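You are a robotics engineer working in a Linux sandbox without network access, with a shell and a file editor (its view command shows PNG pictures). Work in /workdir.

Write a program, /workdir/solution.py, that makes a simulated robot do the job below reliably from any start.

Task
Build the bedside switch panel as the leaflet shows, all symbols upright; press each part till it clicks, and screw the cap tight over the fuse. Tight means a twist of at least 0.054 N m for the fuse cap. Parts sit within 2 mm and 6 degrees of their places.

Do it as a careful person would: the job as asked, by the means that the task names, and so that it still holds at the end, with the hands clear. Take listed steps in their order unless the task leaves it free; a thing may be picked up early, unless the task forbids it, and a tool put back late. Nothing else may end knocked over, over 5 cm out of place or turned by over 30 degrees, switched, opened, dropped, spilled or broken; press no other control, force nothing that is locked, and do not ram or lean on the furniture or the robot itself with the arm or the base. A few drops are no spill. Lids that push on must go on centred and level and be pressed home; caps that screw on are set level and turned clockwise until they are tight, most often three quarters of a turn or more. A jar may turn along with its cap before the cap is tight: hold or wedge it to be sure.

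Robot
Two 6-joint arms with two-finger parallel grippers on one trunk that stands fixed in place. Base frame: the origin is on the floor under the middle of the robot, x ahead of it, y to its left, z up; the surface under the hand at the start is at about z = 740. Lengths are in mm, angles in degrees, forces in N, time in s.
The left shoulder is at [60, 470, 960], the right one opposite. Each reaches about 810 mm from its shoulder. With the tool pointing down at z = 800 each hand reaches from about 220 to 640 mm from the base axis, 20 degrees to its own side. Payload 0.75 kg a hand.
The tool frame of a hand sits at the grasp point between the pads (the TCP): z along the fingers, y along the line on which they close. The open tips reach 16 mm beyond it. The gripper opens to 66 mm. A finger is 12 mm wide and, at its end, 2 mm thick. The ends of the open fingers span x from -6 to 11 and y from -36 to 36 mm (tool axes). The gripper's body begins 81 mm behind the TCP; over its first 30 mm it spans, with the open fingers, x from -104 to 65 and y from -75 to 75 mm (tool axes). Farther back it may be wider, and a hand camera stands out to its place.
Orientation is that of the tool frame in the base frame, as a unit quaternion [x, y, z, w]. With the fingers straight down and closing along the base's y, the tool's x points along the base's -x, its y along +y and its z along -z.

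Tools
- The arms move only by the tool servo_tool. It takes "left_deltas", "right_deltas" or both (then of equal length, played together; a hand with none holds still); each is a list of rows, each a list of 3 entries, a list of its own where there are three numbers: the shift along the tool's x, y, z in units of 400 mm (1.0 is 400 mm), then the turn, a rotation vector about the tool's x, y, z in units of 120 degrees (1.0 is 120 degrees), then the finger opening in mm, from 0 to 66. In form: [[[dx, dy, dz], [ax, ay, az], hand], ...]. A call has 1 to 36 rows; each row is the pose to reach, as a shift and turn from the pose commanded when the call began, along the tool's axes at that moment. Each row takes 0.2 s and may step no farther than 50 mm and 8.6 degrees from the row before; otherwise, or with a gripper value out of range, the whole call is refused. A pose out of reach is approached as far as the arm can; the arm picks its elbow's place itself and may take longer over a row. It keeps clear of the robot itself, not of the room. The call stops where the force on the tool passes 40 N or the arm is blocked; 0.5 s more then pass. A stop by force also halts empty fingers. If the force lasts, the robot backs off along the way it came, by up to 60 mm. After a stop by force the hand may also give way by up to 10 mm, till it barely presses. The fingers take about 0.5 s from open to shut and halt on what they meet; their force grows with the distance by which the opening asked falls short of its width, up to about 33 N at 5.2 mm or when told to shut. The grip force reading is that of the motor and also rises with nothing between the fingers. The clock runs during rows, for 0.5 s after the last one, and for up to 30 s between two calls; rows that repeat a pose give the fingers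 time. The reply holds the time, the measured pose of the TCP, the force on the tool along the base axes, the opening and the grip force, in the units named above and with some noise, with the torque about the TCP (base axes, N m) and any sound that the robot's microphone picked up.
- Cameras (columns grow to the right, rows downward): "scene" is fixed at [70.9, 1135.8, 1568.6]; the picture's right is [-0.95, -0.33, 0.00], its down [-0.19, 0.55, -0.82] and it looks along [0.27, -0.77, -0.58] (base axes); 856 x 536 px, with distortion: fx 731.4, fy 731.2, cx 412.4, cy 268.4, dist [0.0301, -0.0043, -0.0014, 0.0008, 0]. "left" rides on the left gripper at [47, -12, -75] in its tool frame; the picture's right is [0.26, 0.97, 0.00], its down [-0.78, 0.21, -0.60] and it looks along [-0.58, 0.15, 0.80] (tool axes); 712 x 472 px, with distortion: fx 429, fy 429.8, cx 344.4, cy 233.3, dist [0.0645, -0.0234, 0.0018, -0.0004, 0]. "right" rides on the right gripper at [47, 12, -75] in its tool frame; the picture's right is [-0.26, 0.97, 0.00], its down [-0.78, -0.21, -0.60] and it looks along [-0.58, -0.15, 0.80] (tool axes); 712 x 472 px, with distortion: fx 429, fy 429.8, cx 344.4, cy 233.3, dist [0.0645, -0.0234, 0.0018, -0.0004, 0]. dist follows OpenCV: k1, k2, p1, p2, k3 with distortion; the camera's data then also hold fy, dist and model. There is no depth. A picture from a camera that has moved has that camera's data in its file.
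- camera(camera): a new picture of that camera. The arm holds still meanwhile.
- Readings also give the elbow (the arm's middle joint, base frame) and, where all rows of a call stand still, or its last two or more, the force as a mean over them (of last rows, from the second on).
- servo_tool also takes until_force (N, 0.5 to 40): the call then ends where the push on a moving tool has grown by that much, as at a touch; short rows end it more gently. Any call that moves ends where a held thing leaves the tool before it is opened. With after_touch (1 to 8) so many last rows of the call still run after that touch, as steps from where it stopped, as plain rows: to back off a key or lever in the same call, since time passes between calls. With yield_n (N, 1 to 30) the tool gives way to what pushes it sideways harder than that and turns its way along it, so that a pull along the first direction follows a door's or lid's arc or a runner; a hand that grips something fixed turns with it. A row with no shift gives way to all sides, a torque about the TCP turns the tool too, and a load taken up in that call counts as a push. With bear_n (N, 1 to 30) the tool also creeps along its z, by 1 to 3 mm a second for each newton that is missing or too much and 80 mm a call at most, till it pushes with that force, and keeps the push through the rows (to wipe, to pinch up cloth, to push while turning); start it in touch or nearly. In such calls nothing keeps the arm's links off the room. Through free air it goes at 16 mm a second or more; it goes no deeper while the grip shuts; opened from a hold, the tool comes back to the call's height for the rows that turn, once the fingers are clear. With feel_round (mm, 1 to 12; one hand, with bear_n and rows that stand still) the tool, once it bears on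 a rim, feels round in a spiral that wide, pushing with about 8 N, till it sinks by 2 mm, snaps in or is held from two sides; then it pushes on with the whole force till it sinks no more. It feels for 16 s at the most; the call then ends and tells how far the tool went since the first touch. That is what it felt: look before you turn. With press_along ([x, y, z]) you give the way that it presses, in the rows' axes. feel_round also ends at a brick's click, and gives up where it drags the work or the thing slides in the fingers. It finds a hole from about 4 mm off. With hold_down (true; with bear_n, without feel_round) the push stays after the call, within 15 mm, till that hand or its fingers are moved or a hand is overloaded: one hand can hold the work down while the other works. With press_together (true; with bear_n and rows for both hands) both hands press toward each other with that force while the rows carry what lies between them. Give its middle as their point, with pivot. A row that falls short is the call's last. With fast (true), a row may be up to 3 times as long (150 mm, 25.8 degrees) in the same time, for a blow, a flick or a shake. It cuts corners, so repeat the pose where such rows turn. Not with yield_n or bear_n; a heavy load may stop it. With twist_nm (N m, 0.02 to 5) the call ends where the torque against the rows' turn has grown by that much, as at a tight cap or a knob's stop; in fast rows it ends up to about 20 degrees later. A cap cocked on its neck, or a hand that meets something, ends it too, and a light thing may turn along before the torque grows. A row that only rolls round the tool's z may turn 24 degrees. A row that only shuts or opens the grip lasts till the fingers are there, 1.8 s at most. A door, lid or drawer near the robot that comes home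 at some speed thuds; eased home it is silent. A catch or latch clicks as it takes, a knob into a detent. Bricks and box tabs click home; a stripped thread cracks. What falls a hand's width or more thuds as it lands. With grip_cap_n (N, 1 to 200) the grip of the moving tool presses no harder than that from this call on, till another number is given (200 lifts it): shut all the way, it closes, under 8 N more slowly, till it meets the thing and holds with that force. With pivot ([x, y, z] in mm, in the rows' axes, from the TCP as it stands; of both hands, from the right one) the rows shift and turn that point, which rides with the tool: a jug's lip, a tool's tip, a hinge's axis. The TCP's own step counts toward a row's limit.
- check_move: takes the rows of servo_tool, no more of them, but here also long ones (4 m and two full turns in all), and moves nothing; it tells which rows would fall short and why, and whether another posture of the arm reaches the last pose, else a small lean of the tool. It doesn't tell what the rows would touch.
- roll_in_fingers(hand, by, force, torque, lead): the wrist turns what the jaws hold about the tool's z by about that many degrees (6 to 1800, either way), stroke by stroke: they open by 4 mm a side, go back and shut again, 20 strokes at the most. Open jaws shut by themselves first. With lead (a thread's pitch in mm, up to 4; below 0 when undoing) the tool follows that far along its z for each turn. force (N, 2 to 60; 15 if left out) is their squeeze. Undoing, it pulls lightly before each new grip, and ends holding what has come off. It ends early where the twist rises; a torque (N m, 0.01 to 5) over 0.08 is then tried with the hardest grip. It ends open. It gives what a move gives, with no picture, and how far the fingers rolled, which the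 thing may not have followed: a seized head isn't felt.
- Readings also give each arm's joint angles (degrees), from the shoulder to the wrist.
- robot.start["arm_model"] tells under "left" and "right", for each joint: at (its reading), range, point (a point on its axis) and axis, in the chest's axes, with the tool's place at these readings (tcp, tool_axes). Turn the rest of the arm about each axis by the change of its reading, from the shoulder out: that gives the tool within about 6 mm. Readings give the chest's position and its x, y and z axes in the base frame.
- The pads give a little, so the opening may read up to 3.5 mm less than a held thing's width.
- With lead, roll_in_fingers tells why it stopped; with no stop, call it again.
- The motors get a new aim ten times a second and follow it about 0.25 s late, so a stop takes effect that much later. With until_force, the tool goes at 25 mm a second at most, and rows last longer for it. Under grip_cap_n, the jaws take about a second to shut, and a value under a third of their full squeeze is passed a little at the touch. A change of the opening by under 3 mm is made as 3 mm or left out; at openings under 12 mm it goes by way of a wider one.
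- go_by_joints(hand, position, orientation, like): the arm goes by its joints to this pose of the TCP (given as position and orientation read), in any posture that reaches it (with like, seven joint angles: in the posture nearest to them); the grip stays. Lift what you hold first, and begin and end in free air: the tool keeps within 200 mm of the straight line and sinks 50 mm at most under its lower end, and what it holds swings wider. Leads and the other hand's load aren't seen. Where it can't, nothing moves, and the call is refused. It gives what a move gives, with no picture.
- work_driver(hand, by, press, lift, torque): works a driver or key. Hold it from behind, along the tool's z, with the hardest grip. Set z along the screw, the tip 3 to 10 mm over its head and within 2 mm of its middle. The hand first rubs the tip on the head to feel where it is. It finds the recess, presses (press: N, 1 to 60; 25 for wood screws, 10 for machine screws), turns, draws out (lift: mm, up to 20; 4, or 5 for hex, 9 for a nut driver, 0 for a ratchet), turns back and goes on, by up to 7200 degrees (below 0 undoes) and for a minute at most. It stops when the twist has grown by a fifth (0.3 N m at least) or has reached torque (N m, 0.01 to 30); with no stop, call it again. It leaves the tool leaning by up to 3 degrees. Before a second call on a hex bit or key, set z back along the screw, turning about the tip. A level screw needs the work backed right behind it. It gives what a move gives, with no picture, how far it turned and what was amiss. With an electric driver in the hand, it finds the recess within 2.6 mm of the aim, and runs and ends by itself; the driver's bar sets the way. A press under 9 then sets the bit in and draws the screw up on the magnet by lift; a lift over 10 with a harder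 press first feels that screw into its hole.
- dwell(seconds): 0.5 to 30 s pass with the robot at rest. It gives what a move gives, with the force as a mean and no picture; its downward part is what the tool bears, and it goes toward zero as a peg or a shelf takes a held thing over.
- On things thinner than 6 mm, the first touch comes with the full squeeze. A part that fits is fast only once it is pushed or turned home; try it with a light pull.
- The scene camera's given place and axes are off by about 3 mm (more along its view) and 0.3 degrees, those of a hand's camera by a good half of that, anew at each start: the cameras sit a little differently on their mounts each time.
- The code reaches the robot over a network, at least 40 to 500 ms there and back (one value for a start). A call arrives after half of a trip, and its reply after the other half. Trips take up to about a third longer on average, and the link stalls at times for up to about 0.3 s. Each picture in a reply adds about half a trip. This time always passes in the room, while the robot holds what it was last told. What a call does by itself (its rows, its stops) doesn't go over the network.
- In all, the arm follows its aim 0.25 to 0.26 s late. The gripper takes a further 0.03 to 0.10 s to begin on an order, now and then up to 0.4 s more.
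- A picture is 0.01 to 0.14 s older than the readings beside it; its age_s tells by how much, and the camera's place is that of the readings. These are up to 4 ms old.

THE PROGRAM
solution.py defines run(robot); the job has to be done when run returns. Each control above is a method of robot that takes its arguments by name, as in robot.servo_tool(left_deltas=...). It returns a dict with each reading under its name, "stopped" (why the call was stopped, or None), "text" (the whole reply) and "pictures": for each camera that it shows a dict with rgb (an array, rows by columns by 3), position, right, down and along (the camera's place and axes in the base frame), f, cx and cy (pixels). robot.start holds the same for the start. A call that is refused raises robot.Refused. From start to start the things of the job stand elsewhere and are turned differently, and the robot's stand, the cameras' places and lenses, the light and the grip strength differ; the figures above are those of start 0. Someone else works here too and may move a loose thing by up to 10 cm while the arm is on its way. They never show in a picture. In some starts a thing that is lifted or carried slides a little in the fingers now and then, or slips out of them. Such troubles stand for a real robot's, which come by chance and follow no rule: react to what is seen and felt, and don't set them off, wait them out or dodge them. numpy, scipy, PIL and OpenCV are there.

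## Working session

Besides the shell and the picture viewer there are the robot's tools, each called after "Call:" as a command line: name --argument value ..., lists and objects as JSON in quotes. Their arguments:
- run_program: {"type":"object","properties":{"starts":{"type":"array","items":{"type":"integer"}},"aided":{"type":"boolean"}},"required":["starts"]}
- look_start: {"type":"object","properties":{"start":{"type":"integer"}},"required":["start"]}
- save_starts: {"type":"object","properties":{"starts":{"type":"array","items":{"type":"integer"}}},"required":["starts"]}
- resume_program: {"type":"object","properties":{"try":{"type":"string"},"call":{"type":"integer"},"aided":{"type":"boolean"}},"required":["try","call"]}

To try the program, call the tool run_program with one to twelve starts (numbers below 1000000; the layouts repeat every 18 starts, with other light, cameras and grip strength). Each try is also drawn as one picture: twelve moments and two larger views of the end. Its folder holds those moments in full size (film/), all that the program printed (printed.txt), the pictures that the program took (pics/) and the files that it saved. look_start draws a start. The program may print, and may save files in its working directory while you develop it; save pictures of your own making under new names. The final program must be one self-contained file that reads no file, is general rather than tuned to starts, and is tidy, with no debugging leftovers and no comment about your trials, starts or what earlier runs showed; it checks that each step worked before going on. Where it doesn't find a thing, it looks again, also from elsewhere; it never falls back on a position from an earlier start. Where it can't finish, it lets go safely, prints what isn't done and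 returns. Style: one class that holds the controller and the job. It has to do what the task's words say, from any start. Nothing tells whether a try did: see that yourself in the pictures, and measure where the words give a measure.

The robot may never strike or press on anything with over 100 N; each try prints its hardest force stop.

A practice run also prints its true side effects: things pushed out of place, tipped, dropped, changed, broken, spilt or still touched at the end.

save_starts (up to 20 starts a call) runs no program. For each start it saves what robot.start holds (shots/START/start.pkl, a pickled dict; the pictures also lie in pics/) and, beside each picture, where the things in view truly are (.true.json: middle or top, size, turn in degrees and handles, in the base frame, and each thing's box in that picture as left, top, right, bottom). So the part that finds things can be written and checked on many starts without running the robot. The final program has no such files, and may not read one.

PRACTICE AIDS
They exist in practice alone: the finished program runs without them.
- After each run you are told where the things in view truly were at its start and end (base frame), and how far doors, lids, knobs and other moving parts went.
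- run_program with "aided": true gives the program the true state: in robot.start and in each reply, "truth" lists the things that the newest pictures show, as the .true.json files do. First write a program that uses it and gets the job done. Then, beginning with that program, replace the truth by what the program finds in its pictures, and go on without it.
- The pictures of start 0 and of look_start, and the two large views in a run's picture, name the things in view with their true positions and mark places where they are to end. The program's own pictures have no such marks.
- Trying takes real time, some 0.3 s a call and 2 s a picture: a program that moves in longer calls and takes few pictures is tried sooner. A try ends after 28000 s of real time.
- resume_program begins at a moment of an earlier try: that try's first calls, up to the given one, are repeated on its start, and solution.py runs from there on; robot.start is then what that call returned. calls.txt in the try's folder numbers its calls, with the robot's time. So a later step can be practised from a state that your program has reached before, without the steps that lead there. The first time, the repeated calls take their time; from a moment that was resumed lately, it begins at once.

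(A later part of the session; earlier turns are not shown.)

```bash
cd /workdir && ls -la . src runs
```

```text
.:
total 176
drwxr-xr-x  9 agent agent  4096 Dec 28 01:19 .
drwxr-xr-x 22 root  root   4096 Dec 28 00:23 ..
-rw-r--r--  1 agent agent  6876 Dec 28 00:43 C004.pkl
-rw-r--r--  1 agent agent 12442 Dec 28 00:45 C005.pkl
drwxr-xr-x  2 agent agent  4096 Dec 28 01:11 __pycache__
-rw-r--r--  1 agent agent   860 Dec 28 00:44 an1.py
-rw-r--r--  1 agent agent   962 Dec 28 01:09 an10.py
-rw-r--r--  1 agent agent  3265 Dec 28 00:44 an2.py
-rw-r--r--  1 agent agent  2905 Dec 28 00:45 an3.py
-rw-r--r--  1 agent agent  2856 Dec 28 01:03 an3b.py
-rw-r--r--  1 agent agent   532 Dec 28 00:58 an4.py
-rw-r--r--  1 agent agent   741 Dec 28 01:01 an5.py
-rw-r--r--  1 agent agent  1465 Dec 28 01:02 an6.py
-rw-r--r--  1 agent agent  1108 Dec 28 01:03 an7.py
-rw-r--r--  1 agent agent   399 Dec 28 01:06 an8.py
-rw-r--r--  1 agent agent  1294 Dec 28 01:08 an9.py
-rw-r--r--  1 agent agent  1361 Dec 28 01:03 cal10.pkl
-rw-r--r--  1 agent agent  2429 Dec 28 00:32 dev.py
-rw-r--r--  1 agent agent  2616 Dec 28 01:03 exp.py
-rw-r--r--  1 agent agent  2977 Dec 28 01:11 exp2.py
-rw-r--r--  1 agent agent 14231 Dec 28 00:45 fit0.py
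-rw-r--r--  1 agent agent  1856 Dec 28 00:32 kin.py
-rw-r--r--  1 agent agent   910 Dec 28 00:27 mont.py
-rw-r--r--  1 agent agent   457 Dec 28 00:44 mount.pkl
drwxr-xr-x  2 agent agent  4096 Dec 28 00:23 pics
-rw-r--r--  1 agent agent   592 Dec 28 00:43 q.pkl
drwxr-xr-x 21 agent agent  4096 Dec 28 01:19 runs
drwxr-xr-x 20 agent agent  4096 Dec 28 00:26 shots
-rw-r--r--  1 agent agent   400 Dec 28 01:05 snd.py
-rw-r--r--  1 agent agent   768 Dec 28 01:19 solution.py
drwxr-xr-x  2 agent agent  4096 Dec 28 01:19 src
drwxr-xr-x  3 agent agent  4096 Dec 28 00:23 start0
-rw-r--r--  1 agent agent  1844 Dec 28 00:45 t.py
-rw-r--r--  1 agent agent   621 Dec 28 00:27 truth.py
drwxr-xr-x  2 agent agent  4096 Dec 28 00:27 v
-rw-r--r--  1 agent agent  1455 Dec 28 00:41 vis0.py

runs:
total 84
drwxr-xr-x 21 agent agent 4096 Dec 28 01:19 .
drwxr-xr-x  9 agent agent 4096 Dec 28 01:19 ..
drwxr-xr-x  3 agent agent 4096 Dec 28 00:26 002_start1
drwxr-xr-x  4 agent agent 4096 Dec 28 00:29 003_start1
drwxr-xr-x  4 agent agent 4096 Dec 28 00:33 004_start10
drwxr-xr-x  4 agent agent 4096 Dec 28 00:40 005_start10
drwxr-xr-x  4 agent agent 4096 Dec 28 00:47 006_start10
drwxr-xr-x  4 agent agent 4096 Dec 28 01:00 007_start10
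drwxr-xr-x  4 agent agent 4096 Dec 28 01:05 008_start10
drwxr-xr-x  4 agent agent 4096 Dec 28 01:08 009_start10
drwxr-xr-x  4 agent agent 4096 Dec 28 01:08 009_start4
drwxr-xr-x  4 agent agent 4096 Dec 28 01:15 010_start10
drwxr-xr-x  4 agent agent 4096 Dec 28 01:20 011_start0
drwxr-xr-x  4 agent agent 4096 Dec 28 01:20 011_start1
drwxr-xr-x  4 agent agent 4096 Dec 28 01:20 011_start2
drwxr-xr-x  4 agent agent 4096 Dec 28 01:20 011_start3
drwxr-xr-x  4 agent agent 4096 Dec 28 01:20 011_start4
drwxr-xr-x  4 agent agent 4096 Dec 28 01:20 011_start5
drwxr-xr-x  4 agent agent 4096 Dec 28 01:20 011_start6
drwxr-xr-x  4 agent agent 4096 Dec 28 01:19 011_start7
drwxr-xr-x  4 agent agent 4096 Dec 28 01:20 011_start8

src:
total 36
drwxr-xr-x 2 agent agent 4096 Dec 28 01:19 .
drwxr-xr-x 9 agent agent 4096 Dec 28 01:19 ..
-rw-r--r-- 1 agent agent 6082 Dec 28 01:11 a_geometry.py
-rw-r--r-- 1 agent agent 5651 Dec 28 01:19 b_shapes.py
-rw-r--r-- 1 agent agent 4487 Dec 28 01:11 d_motion.py
-rw-r--r-- 1 agent agent 1704 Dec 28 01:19 e_look.py
```

```bash
cd /workdir && cat src/a_geometry.py src/b_shapes.py
```

```text
"""Builds the bedside switch panel with two arms and their hand cameras."""
import re
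from types import SimpleNamespace as Record

import cv2
import numpy as np
from scipy import ndimage
from scipy.optimize import least_squares
from scipy.spatial import ConvexHull
from scipy.spatial.transform import Rotation

# ---------------------------------------------------------------- geometry (mm, degrees, N)

TABLE = 740.0
X, Y, Z = np.eye(3)


def shift(x=0.0, y=0.0, z=0.0):
    """Translation as a 4 x 4 pose; arrays give a stack of poses."""
    offset = np.stack(np.broadcast_arrays(x, y, z), -1)
    pose = np.tile(np.eye(4), offset.shape[:-1] + (1, 1))
    pose[..., :3, 3] = offset
    return pose


def turn(axis, angle):
    """Rotation about 'x', 'y' or 'z' as a 4 x 4 pose; arrays give a stack of poses."""
    i, j = {'x': (1, 2), 'y': (2, 0), 'z': (0, 1)}[axis]
    angle = np.radians(angle)
    pose = np.tile(np.eye(4), np.shape(angle) + (1, 1))
    pose[..., i, i] = pose[..., j, j] = np.cos(angle)
    pose[..., j, i] = np.sin(angle)
    pose[..., i, j] = -np.sin(angle)
    return pose


def from_vector(vector):
    """Pose from a shift and a rotation vector."""
    pose = shift(*vector[:3])
    pose[:3, :3] = Rotation.from_rotvec(vector[3:], degrees=True).as_matrix()
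    return pose


def to_vector(pose):
    spin = Rotation.from_matrix(pose[..., :3, :3]).as_rotvec(degrees=True)
    return np.concatenate([pose[..., :3, 3], spin], -1)


def apply(pose, points):
    return points @ np.swapaxes(pose[..., :3, :3], -1, -2) + pose[..., None, :3, 3]


def between(first, second, share):
    """The pose that lies this share of the straight way from one pose to another."""
    return first @ from_vector(to_vector(inv(first) @ second) * share)


def apart(first, second):
    """Distance and angle between two poses."""
    step = to_vector(inv(first) @ second)
    return norm(step[..., :3], axis=-1), norm(step[..., 3:], axis=-1)


def heading(pose):
    return np.degrees(np.arctan2(pose[..., 1, 0], pose[..., 0, 0]))


def wrap(angle):
    return (angle + 180) % 360 - 180


inv, norm = np.linalg.inv, np.linalg.norm

# ---------------------------------------------------------------- the arms

SIDE = {'left': 1, 'right': -1}
UPPER_ARM, FOREARM, WRIST, TIP = (60.0, 0.0, 300.0), 300.0, 199.8, 16.0
JOINT_RANGE = np.array([[-100, -60, 32, -135, 14, -168], [100, 66, 172, 135, 120, 168]])
JOINT_GIVE = np.array([0.2, 0.23, 0.22, 0.4, 0.4, 0.4])  # degrees per N m


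def shoulder(hand):
    return np.array([60.0, 470.0 * SIDE[hand], 960.0])


def link_poses(hand, q):
    """Poses of the six joints and of the tool for joint angles q."""
    s, q = -SIDE[hand], np.moveaxis(q, -1, 0)
    steps = [shift(*shoulder(hand)) @ turn('z', s * q[0]), turn('y', q[1]),
             shift(*UPPER_ARM) @ turn('y', q[2] - 90), shift(FOREARM) @ turn('x', s * q[3]),
             turn('y', q[4]), turn('x', s * q[5]), turn('y', 90) @ shift(z=WRIST)]
    for k in range(1, 7):
        steps[k] = steps[k - 1] @ steps[k]
    return steps


def forward(hand, q):
    return link_poses(hand, q)[-1]


def inverse(hand, pose):
    """Joint angles for a tool pose (elbow up, wrist bent down); NaN where it is too far."""
    s = -SIDE[hand]
    wrist = pose[..., :3, 3] - WRIST * pose[..., :3, 2] - shoulder(hand)
    span, upper, crank = norm(wrist, axis=-1), norm(UPPER_ARM), np.arctan2(UPPER_ARM[0], UPPER_ARM[2])
    with np.errstate(invalid='ignore'):
        lift = np.arccos((upper ** 2 + span ** 2 - FOREARM ** 2) / (2 * upper * span))
        bend = np.arccos((upper ** 2 + FOREARM ** 2 - span ** 2) / (2 * upper * FOREARM))
    q1 = np.degrees(np.arctan2(wrist[..., 1], wrist[..., 0]))
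    q2 = 90 - np.degrees(np.arcsin(wrist[..., 2] / span) + lift + crank)
    q3 = 180 - np.degrees(bend - crank)
    rest = turn('y', 90 - q2 - q3) @ turn('z', -q1) @ pose @ turn('y', -90)
    q4 = np.degrees(np.arctan2(rest[..., 1, 0], -rest[..., 2, 0]))
    q5 = np.degrees(np.arccos(np.clip(rest[..., 0, 0], -1, 1)))
    q6 = np.degrees(np.arctan2(rest[..., 0, 1], rest[..., 0, 2]))
    return np.stack([s * q1, q2, q3, s * q4, q5, s * q6], -1)


def levers(hand, q):
    """Joint torques (N m) for each newton on the fingertips, 6 x 3."""
    links = link_poses(hand, q)
    tip = links[6][:3, 3] + TIP * links[6][:3, 2]
    s = -SIDE[hand]
    axes = [s * Z, Y, Y, s * X, Y, s * X]
    return np.array([np.cross(link[:3, :3] @ axis, tip - link[:3, 3]) for link, axis in zip(links, axes)]) / 1000


def weight_torques(q):
    """Rough torques (N m) of the arm's own weight at the shoulder and the elbow."""
    upper, fore = np.radians(q[..., 1]), np.radians(q[..., 1] + q[..., 2] - 90)
    hand = np.cos(fore) * np.cos(np.radians(q[..., 4])) \
        - np.sin(fore) * np.sin(np.radians(q[..., 4])) * np.cos(np.radians(q[..., 3]))
    elbow = 4.4 * np.cos(fore) + 0.75 * hand
    return elbow + 7.9 * np.sin(upper) + 1.6 * np.cos(upper), elbow


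def joint_lag(q):
    """Middle and half width of the band in which an aim leaves a joint standing at q."""
    at_shoulder, at_elbow = weight_torques(q)
    return (np.array([0, -0.128 * at_shoulder, -0.07 * at_elbow, 0, -0.13, 0]),
            np.array([0.16, 0.3 + 0.055 * abs(at_shoulder), 0.36, 0.15, 0.21, 0.18]))


def true_tool(hand, errors, q):
    """Where the tool truly is at the read angles q. errors: joint zeros, elbow sag, shoulder shift."""
    q = q + errors[:6]
    q[..., 2] += errors[6] * (weight_torques(q)[1] - 4)
    return shift(*errors[7:10]) @ forward(hand, q)


def read_angles(hand, errors, pose):
    """The joint readings at which the tool truly has this pose."""
    q = inverse(hand, shift(*-errors[7:10]) @ pose)
    q[..., 2] -= errors[6] * (weight_torques(q)[1] - 4)
    return q - errors[:6]


def tool_at(tip, bearing, lean=0.0):
    """Tool pose with its fingertips at a point and its camera toward a bearing; lean lowers the camera."""
    return shift(*np.moveaxis(np.asarray(tip, float), -1, 0)) @ turn('z', bearing) @ turn('x', 180) \
        @ turn('y', -np.asarray(lean)) @ shift(z=-TIP)

# ---------------------------------------------------------------- shapes: unions of convex solids


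def outline(width, length, corner=0.0, at=(0, 0)):
    """Corners of a rectangle, cut off by this much."""
    return [(at[0] + sx * (width / 2 - dx), at[1] + sy * (length / 2 - dy))
            for sx in (-1, 1) for sy in (-1, 1) for dx, dy in {(corner, 0), (0, corner)}]


def circle(radius, at=(0, 0)):
    angle = np.arange(12) * np.pi / 6
    return np.add(at, 1.02 * radius * np.c_[np.cos(angle), np.sin(angle)])


def prism(points, *levels):
    return np.array([(x, y, z) for x, y in points for z in levels], float)


def box(x, y, z):
    return prism([(a, b) for a in x for b in y], *z)


def walls(width, length, corner, inner_x, inner_y, z):
    """Four solids round a rectangular hole."""
    outer = outline(width, length, corner)
    ends = [[p for p in outer if p[0] * s > 0] + [(s * inner_x, -length / 2), (s * inner_x, length / 2)]
            for s in (-1, 1)]
    return [prism(end, *z) for end in ends] + \
           [box((-inner_x, inner_x), (s * inner_y, s * length / 2), z) for s in (-1, 1)]


def make_shape(*groups, step=2.5):
    """A shape from (colour, solid, ...) groups: its planes, its corners and points along its edges."""
    solids = [(colour, solid) for colour, *members in groups for solid in members]
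    planes, edges = np.tile([0, 0, 1e-6, -1.0], (len(solids), 14, 1)), []
    for k, (_, corners) in enumerate(solids):
        hull = ConvexHull(corners)
        own = hull.equations[np.unique(hull.equations.round(3), axis=0, return_index=True)[1]]
        planes[k, :len(own)] = own
        for i, j in zip(*np.nonzero(hull.neighbors > np.arange(len(hull.simplices))[:, None])):
            first, second = hull.equations[[i, hull.neighbors[i, j]], :3]
            start, end = corners[np.delete(hull.simplices[i], j)]
            if first @ second < 0.999 and norm(end - start) > 1.4:
                count = max(1, int(norm(end - start) / step))
                edges += [(start + (end - start) * (n + 0.5) / count, (end - start) / norm(end - start), first, second)
                          for n in range(count)]
    points, along, first, second = np.moveaxis(np.array(edges), 1, 0)
    filled = sum(depth_in(planes, points + 0.2 * (a * first + b * second)) > 0.001 for a, b in ((1, -1), (-1, 1), (1, 1)))
    keep = filled % 2 == 0  # an outer or an inner edge, not a mere joint between two solids
    return Record(planes=planes, colours=[colour for colour, _ in solids], solids=[solid for _, solid in solids],
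                  corners=np.vstack([solid for _, solid in solids]), points=points[keep], along=along[keep],
                  faces=np.stack([first, second], 1)[keep])


def depth_in(planes, points):
    """How deep the points lie in the solids; below zero about how far outside."""
    return -(points @ planes[:, :, :3].reshape(-1, 3).T + planes[:, :, 3].ravel()) \
        .reshape(len(points), len(planes), -1).max(2).min(1)


def cast(planes, origins, ways, shrink=0.0):
    """How far each ray runs till it enters each solid (inf if it does not)."""
    height = np.einsum('spk,nk->nsp', planes[..., :3], origins) + planes[..., 3] + shrink
    rate = np.einsum('spk,nk->nsp', planes[..., :3], ways) + 1e-9
    enter = np.where(rate < 0, -height / rate, 0).max(2)
    leave = np.where(rate > 0, -height / rate, np.inf).min(2)
    return np.where(enter < leave, enter, np.inf)


PITCH, ROW, FACE = 22.5, 35.0, 30.8


def module_shape(width, colour, *extra):
    body = np.vstack([prism(outline(width - 6.3, 36.2), 0), prism(outline(width - 2.5, 40), 2.5, 21)])
    return make_shape(('dark', body), (colour, prism(outline(width, 44.8), 21, FACE)), *extra)


def switch_shape(colour):
    rocker = np.vstack([prism(outline(19.7, 41.8), FACE), box((-9.85, 9.85), [-20.9], [FACE + 3.9]),
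                        box((-9.85, 9.85), [20.9], [FACE + 0.7])])
    return module_shape(21.8, colour, (colour, rocker))


def frame_shape():
    z = (5, 10.6)
    bars = [box((s * (x - 1), s * (x + 1)), (s * 14.5, s * 55.5), z) for s in (-1, 1) for x in (-45, -22.5, 0, 22.5)]
    arrow = prism([(-12, -58.5), (12, -58.5), (0, -72)], 10.6, 10.9)
    return make_shape(('slate', *walls(198, 148, 3, 66.5, 55.5, z), box((-66.5, 66.5), (-14.5, 14.5), z), *bars),
                      ('yellow', arrow), step=6)


def cover_shape():
    return make_shape(('gold', *walls(206, 156, 4, 68.5, 58.25, (4, 9.6)), box((-68.5, 68.5), (-11.75, 11.75), (4, 9.6)),
                       *walls(206, 156, 4, 99, 75, (0, 4))), step=6)


def base_shape():
    gland = apply(shift(0, -74, 31) @ turn('x', 90), prism(circle(11), 0, 13))
    return make_shape(('brown', prism(outline(216, 172, 2), 0, 15.5)), ('dark', gland),
                      ('white', *walls(198, 148, 3, 95, 70, (15.5, 52)), box((-95, 95), (-70, 70), (15.5, 19))), step=6)


SHAPES = {
    'base': base_shape(), 'frame': frame_shape(), 'cover': cover_shape(),
    'block': make_shape(('wood', prism(outline(64, 112), 0, 10)), step=5),
    'light': switch_shape('white'), 'lamp': switch_shape('grey'), 'cooling': switch_shape('blue'),
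    'privacy': switch_shape('red'), 'housekeeping': switch_shape('green'),
    'charger': module_shape(21.8, 'dark'), 'socket': module_shape(44.5, 'white'),
    'holder': module_shape(21.8, 'yellow', ('gold', prism(circle(5.5), FACE, 36))),
    'regulator': module_shape(44.5, 'white', ('grey', prism(circle(3), FACE, 42))),
    'knob': make_shape(('grey', prism(circle(12), 0, 15))),
    'cap': make_shape(('dark', prism(circle(9), 0, 19))),
    'fuse': make_shape(('grey', prism(circle(2.5), 0, 25))),
}
```

```bash
cd /workdir && cat src/d_motion.py src/e_look.py solution.py exp2.py
```

```text
    # ------------------------------------------------------------ moving

    def note(self, reply):
        """Takes in the readings of a reply."""
        self.reply = reply
        self.heard += re.findall(r'heard: (.*)', reply['text'])
        for hand, arm in self.arms.items():
            pose = shift(*reply[hand + '_position'])
            pose[:3, :3] = Rotation.from_quat(reply[hand + '_orientation']).as_matrix()
            arm.read, arm.q = pose, inverse(hand, pose)
            arm.width, arm.force = reply[hand + '_gripper_width'], np.array(reply[hand + '_contact_force'])

    def tool(self, hand):
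        arm = self.arms[hand]
        return true_tool(hand, arm.errors, arm.q)

    def angles(self, hand, pose):
        return read_angles(hand, self.arms[hand].errors, pose)

    def send(self, hand, aims, opening=None, **options):
        """Plays aims (poses as the robot reads them) in rows that it accepts. False if it was stopped."""
        arm = self.arms[hand]
        arm.opening = arm.opening if opening is None else float(opening)
        poses = []
        for last, aim in zip([arm.aim] + aims, aims):
            distance, angle = apart(last, aim)
            count = int(max(distance / 48, angle / 8.3)) + 1
            poses += [between(last, aim, (k + 1) / count) for k in range(count)]
        while poses:
            now, poses = poses[:36], poses[36:]
            steps = to_vector(inv(arm.aim) @ np.array(now))
            rows = [[(step[:3] / 400).tolist(), (step[3:] / 120).tolist(), arm.opening] for step in steps]
            self.note(self.robot.servo_tool(**{hand + '_deltas': rows}, **options))
            arm.aim = now[-1]
            if self.reply['stopped'] or apart(arm.aim, arm.read)[0] > 100:
                self.lose_aim(hand)
                return False
        return True

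    def lose_aim(self, hand):
        """After a stop the robot's aim is about where the arm stands; the next moves will tell better."""
        arm = self.arms[hand]
        arm.aim, arm.doubt = arm.read, 1.0

    def follow(self, hand, path, opening=None, push=0.0, **options):
        """Moves through joint angles, leading each joint by its lag and by what a downward push bends it."""
        arm = self.arms[hand]
        aims, before, q = [], arm.q, arm.q
        for goal in path:
            sag, band = joint_lag(goal)
            way = np.clip((goal - q) / 0.12, -1, 1)
            bend = JOINT_GIVE * (levers(hand, goal) @ (-push * Z)) if push else 0
            aims.append(forward(hand, goal + sag + band * way + bend))
            q = goal
        if not self.send(hand, aims, opening, **options):
            return False
        if not push:
            aim = inverse(hand, arm.aim)
            expected = np.clip(before, aim - sag - band, aim - sag + band) if len(path) == 1 else q
            arm.aim = forward(hand, aim + arm.doubt * (arm.q - expected))
            arm.doubt = max(0.3, arm.doubt * 0.65)
        return True

    def slide(self, hand, pose, opening=None, step=25, **options):
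        """Moves the tool straight to a true pose."""
        start = self.tool(hand)
        distance, angle = apart(start, pose)
        count = int(max(distance / step, angle / 7)) + 1
        path = self.angles(hand, np.array([between(start, pose, (k + 1) / count) for k in range(count)]))
        return self.follow(hand, path, opening, **options)

    def swing(self, hand, pose, opening=None):
        """Moves the tool to a true pose with all joints turning evenly."""
        start, goal = self.arms[hand].q, self.angles(hand, pose)
        way = forward(hand, np.linspace(start, goal, 21))
        distance, angle = apart(way[:-1], way[1:])
        count = int(20 * max(distance.max() / 42, angle.max() / 7.8)) + 1
        return self.follow(hand, np.linspace(start, goal, count + 1)[1:], opening)

    def settle(self, hand, pose, within=1.0, tries=4, **options):
        """Slides to a pose and corrects till the fingertips are that near it."""
        for _ in range(tries):
            if not self.slide(hand, pose, **options):
                return False
            miss = (self.tool(hand) - pose) @ [0, 0, TIP, 1]
            if norm(miss[:3] * [1, 1, 0.7]) < within:
                break
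        return True

    def fingers(self, hand, opening, **options):
        """Sets the fingers and waits for them."""
        self.send(hand, [self.arms[hand].aim] * 3, opening, **options)
        return self.arms[hand].width

    # ------------------------------------------------------------ pictures

    def camera(self, picture):
        """True pose of the camera that took a picture."""
        arm = self.arms[picture.hand]
        return true_tool(picture.hand, arm.errors, picture.q) @ arm.mount @ from_vector(arm.errors[10:])

    def snap(self, hand):
        reply = self.robot.camera(camera=hand)
        return self.develop(hand, reply['pictures'][hand], self.arms[hand].width)

    def viewpoint(self, hand, point, distance, bearing=None, lean=-10, leans=(-30, -20, -10, 0, 10, 20, 30)):
        """A tool pose from which the camera sees a point clear of the fingers, or None."""
        arm = self.arms[hand]
        bearings, leans = (grid.ravel() for grid in np.meshgrid(np.arange(0, 360, 15), leans))
        sight = apply(arm.mount, np.array([[0, -0.25, 0.97]]) * distance)[0]
        poses = tool_at(point, bearings, leans) @ shift(*(TIP * Z - sight))
        q = self.angles(hand, poses)
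        cost = abs(leans - lean) + 0.1 * abs(q - arm.q).sum(-1)
        if bearing is not None:
            cost += abs(wrap(bearings - bearing))
        for k in np.argsort(np.where(self.in_reach(hand, poses, 6), cost, np.inf))[:self.in_reach(hand, poses, 6).sum()]:
            if self.is_clear(poses[k], 66):
                return poses[k]
        return None

    def in_reach(self, hand, poses, margin=0):
        q = self.angles(hand, poses)
        inside = ((q > JOINT_RANGE[0] + margin) & (q < JOINT_RANGE[1] - margin)).all(-1)
        ends = apply(poses, np.array([[0, 0, 0], [0, 0, -WRIST], [-104, 0, -96]])) - shoulder(hand)
        return inside & (norm(ends[..., :2], axis=-1) > [205, 185, 130]).all(-1)

import sys; sys.path.insert(0,'/workdir')
from exp2 import *
exec('class V(E):\n'+open('/workdir/src/e_look.py').read())
def run(robot):
    d=V(robot); d.is_clear=lambda *a:True
    for h,a in d.arms.items():
        a.errors=np.zeros(16); p=robot.start['pictures'][h]; C=shift(*p['position']); C[:3,:3]=Rotation.from_matrix(np.array([p['right'],p['down'],p['along']]).T).as_matrix(); a.mount=inv(a.read)@C
    try:
        d.swing('right',tool_at([300,-520,1020],180))
        for h,s in SIDE.items():
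            for x,y in ((340,0),(570,20),(590,250),(340,240),(340,480),(590,480)):
                M=d.viewpoint(h,[x,s*y,TABLE],340,bearing=180-s*(470-y)/12); d.swing(h,M); d.cam(h)
            if s>0: d.swing(h,tool_at([300,520,1020],180))
    finally: d.save()
import sys,pickle,time
sys.path.insert(0,'/workdir')
exec(open('/workdir/src/a_geometry.py').read())
np.set_printoptions(suppress=True,linewidth=200,formatter={'float':'{:.1f}'.format})
exec('class Base:\n'+open('/workdir/src/d_motion.py').read())
CAL=pickle.load(open('/workdir/cal10.pkl','rb'))
class E(Base):
    def __init__(s,robot,resumed=False):
        s.robot=robot; s.heard=[]; s.arms={}; s.n=0; s.log=[]; s.t0=time.time()
        for h in SIDE:
            c=CAL[h]; off=c['off'].copy(); off[1]+=c['comp'][1]*8; off[2]+=c['comp'][2]*4
            s.arms[h]=Record(errors=np.r_[off,c['comp'][2],c['bp']],opening=min(66,robot.start[h+'_gripper_width']))
        s.note(robot.start)
        for h in SIDE: s.lose_aim(h)
    def cam(s,c,tag=''):
        r=s.robot.camera(camera=c); p=r['pictures'][c]; f='im%03d_%s_%s.png'%(s.n,c,tag); s.n+=1
        cv2.imwrite(f,p['rgb'][...,::-1]); s.log.append(dict(kind='cam',h=c,tag=tag,file=f,pic={a:b for a,b in p.items() if a!='rgb'},r={a:b for a,b in s.reply.items() if a!='pictures'},truth=r.get('truth')))
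        return r
    def truth(s,name,near=None,c='scene'):
        l=[t for t in s.cam(c,'truth')['truth'] if t['name']==name]
        if near is not None: l.sort(key=lambda t:norm(np.array(t['centre'][:2])-near[:2]))
        return l[0] if l else None
    def show(s,name,near=None,c='scene'):
        t=s.truth(name,near,c); print('  ',name,t and (t['centre'],t['yaw'],t['tilt'],t['foot_top_z'])); return t
    def save(s): pickle.dump(s.log,open('log.pkl','wb')); print('real',time.time()-s.t0)
    def say(s,h,tag='',ref=None):
        a=s.arms[h]; M=s.tool(h); p=(M-(0 if ref is None else ref))@[0,0,TIP,1]
        print(tag,p[:3],'F',a.force,'w',a.width,s.reply['stopped'] or '',s.heard); s.heard=[]
    def best(s,h,Ms):
        Ms=np.array(Ms); q=s.angles(h,Ms); m=np.nan_to_num(np.minimum(q-JOINT_RANGE[0],JOINT_RANGE[1]-q).min(-1),nan=-99); i=m.argmax(); assert m[i]>0,q; return i
    def over(s,h,M,g=None,z=70):
        up=s.tool(h); 
        if up[2,3]<880: up[2,3]=880; s.slide(h,up)
        N=M.copy(); N[2,3]=max(880,M[2,3]+z); s.swing(h,N,g)
    def pick(s,h,M,g=62,**k):
        s.over(h,M,g); s.settle(h,shift(z=22)@M,1.2); s.cam(h,'pre'); s.settle(h,M,1.); s.say(h,'at',M); s.fingers(h,0,**k); s.say(h,'shut',M); N=s.tool(h); s.slide(h,shift(z=50)@M); s.cam(h,'held'); return N
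    def put(s,h,M,g=62):
        s.over(h,M); s.settle(h,shift(z=8)@M,1.2); s.slide(h,shift(z=.5)@M); s.say(h,'down',M); s.cam(h,'down'); s.fingers(h,g); s.slide(h,shift(z=50)@M); s.cam(h,'left')
    def press(s,h,M,forces=(4,8,12,16,20,25,30),stop=True):
        for f in forces:
            ok=s.slide(h,M,push=f); hd=list(s.heard); s.say(h,'press %d'%f,M)
            if not ok or (hd and stop): break
def flat(t,z=None): return shift(*t['centre'][:2],t['foot_top_z'][0] if z is None else z)@turn('z',t['yaw'])
def lying(t,hz=17.4): return shift(*t['centre'][:2],750.6)@turn('z',t['yaw'])@turn('y',-86)@shift(z=-hz)
```

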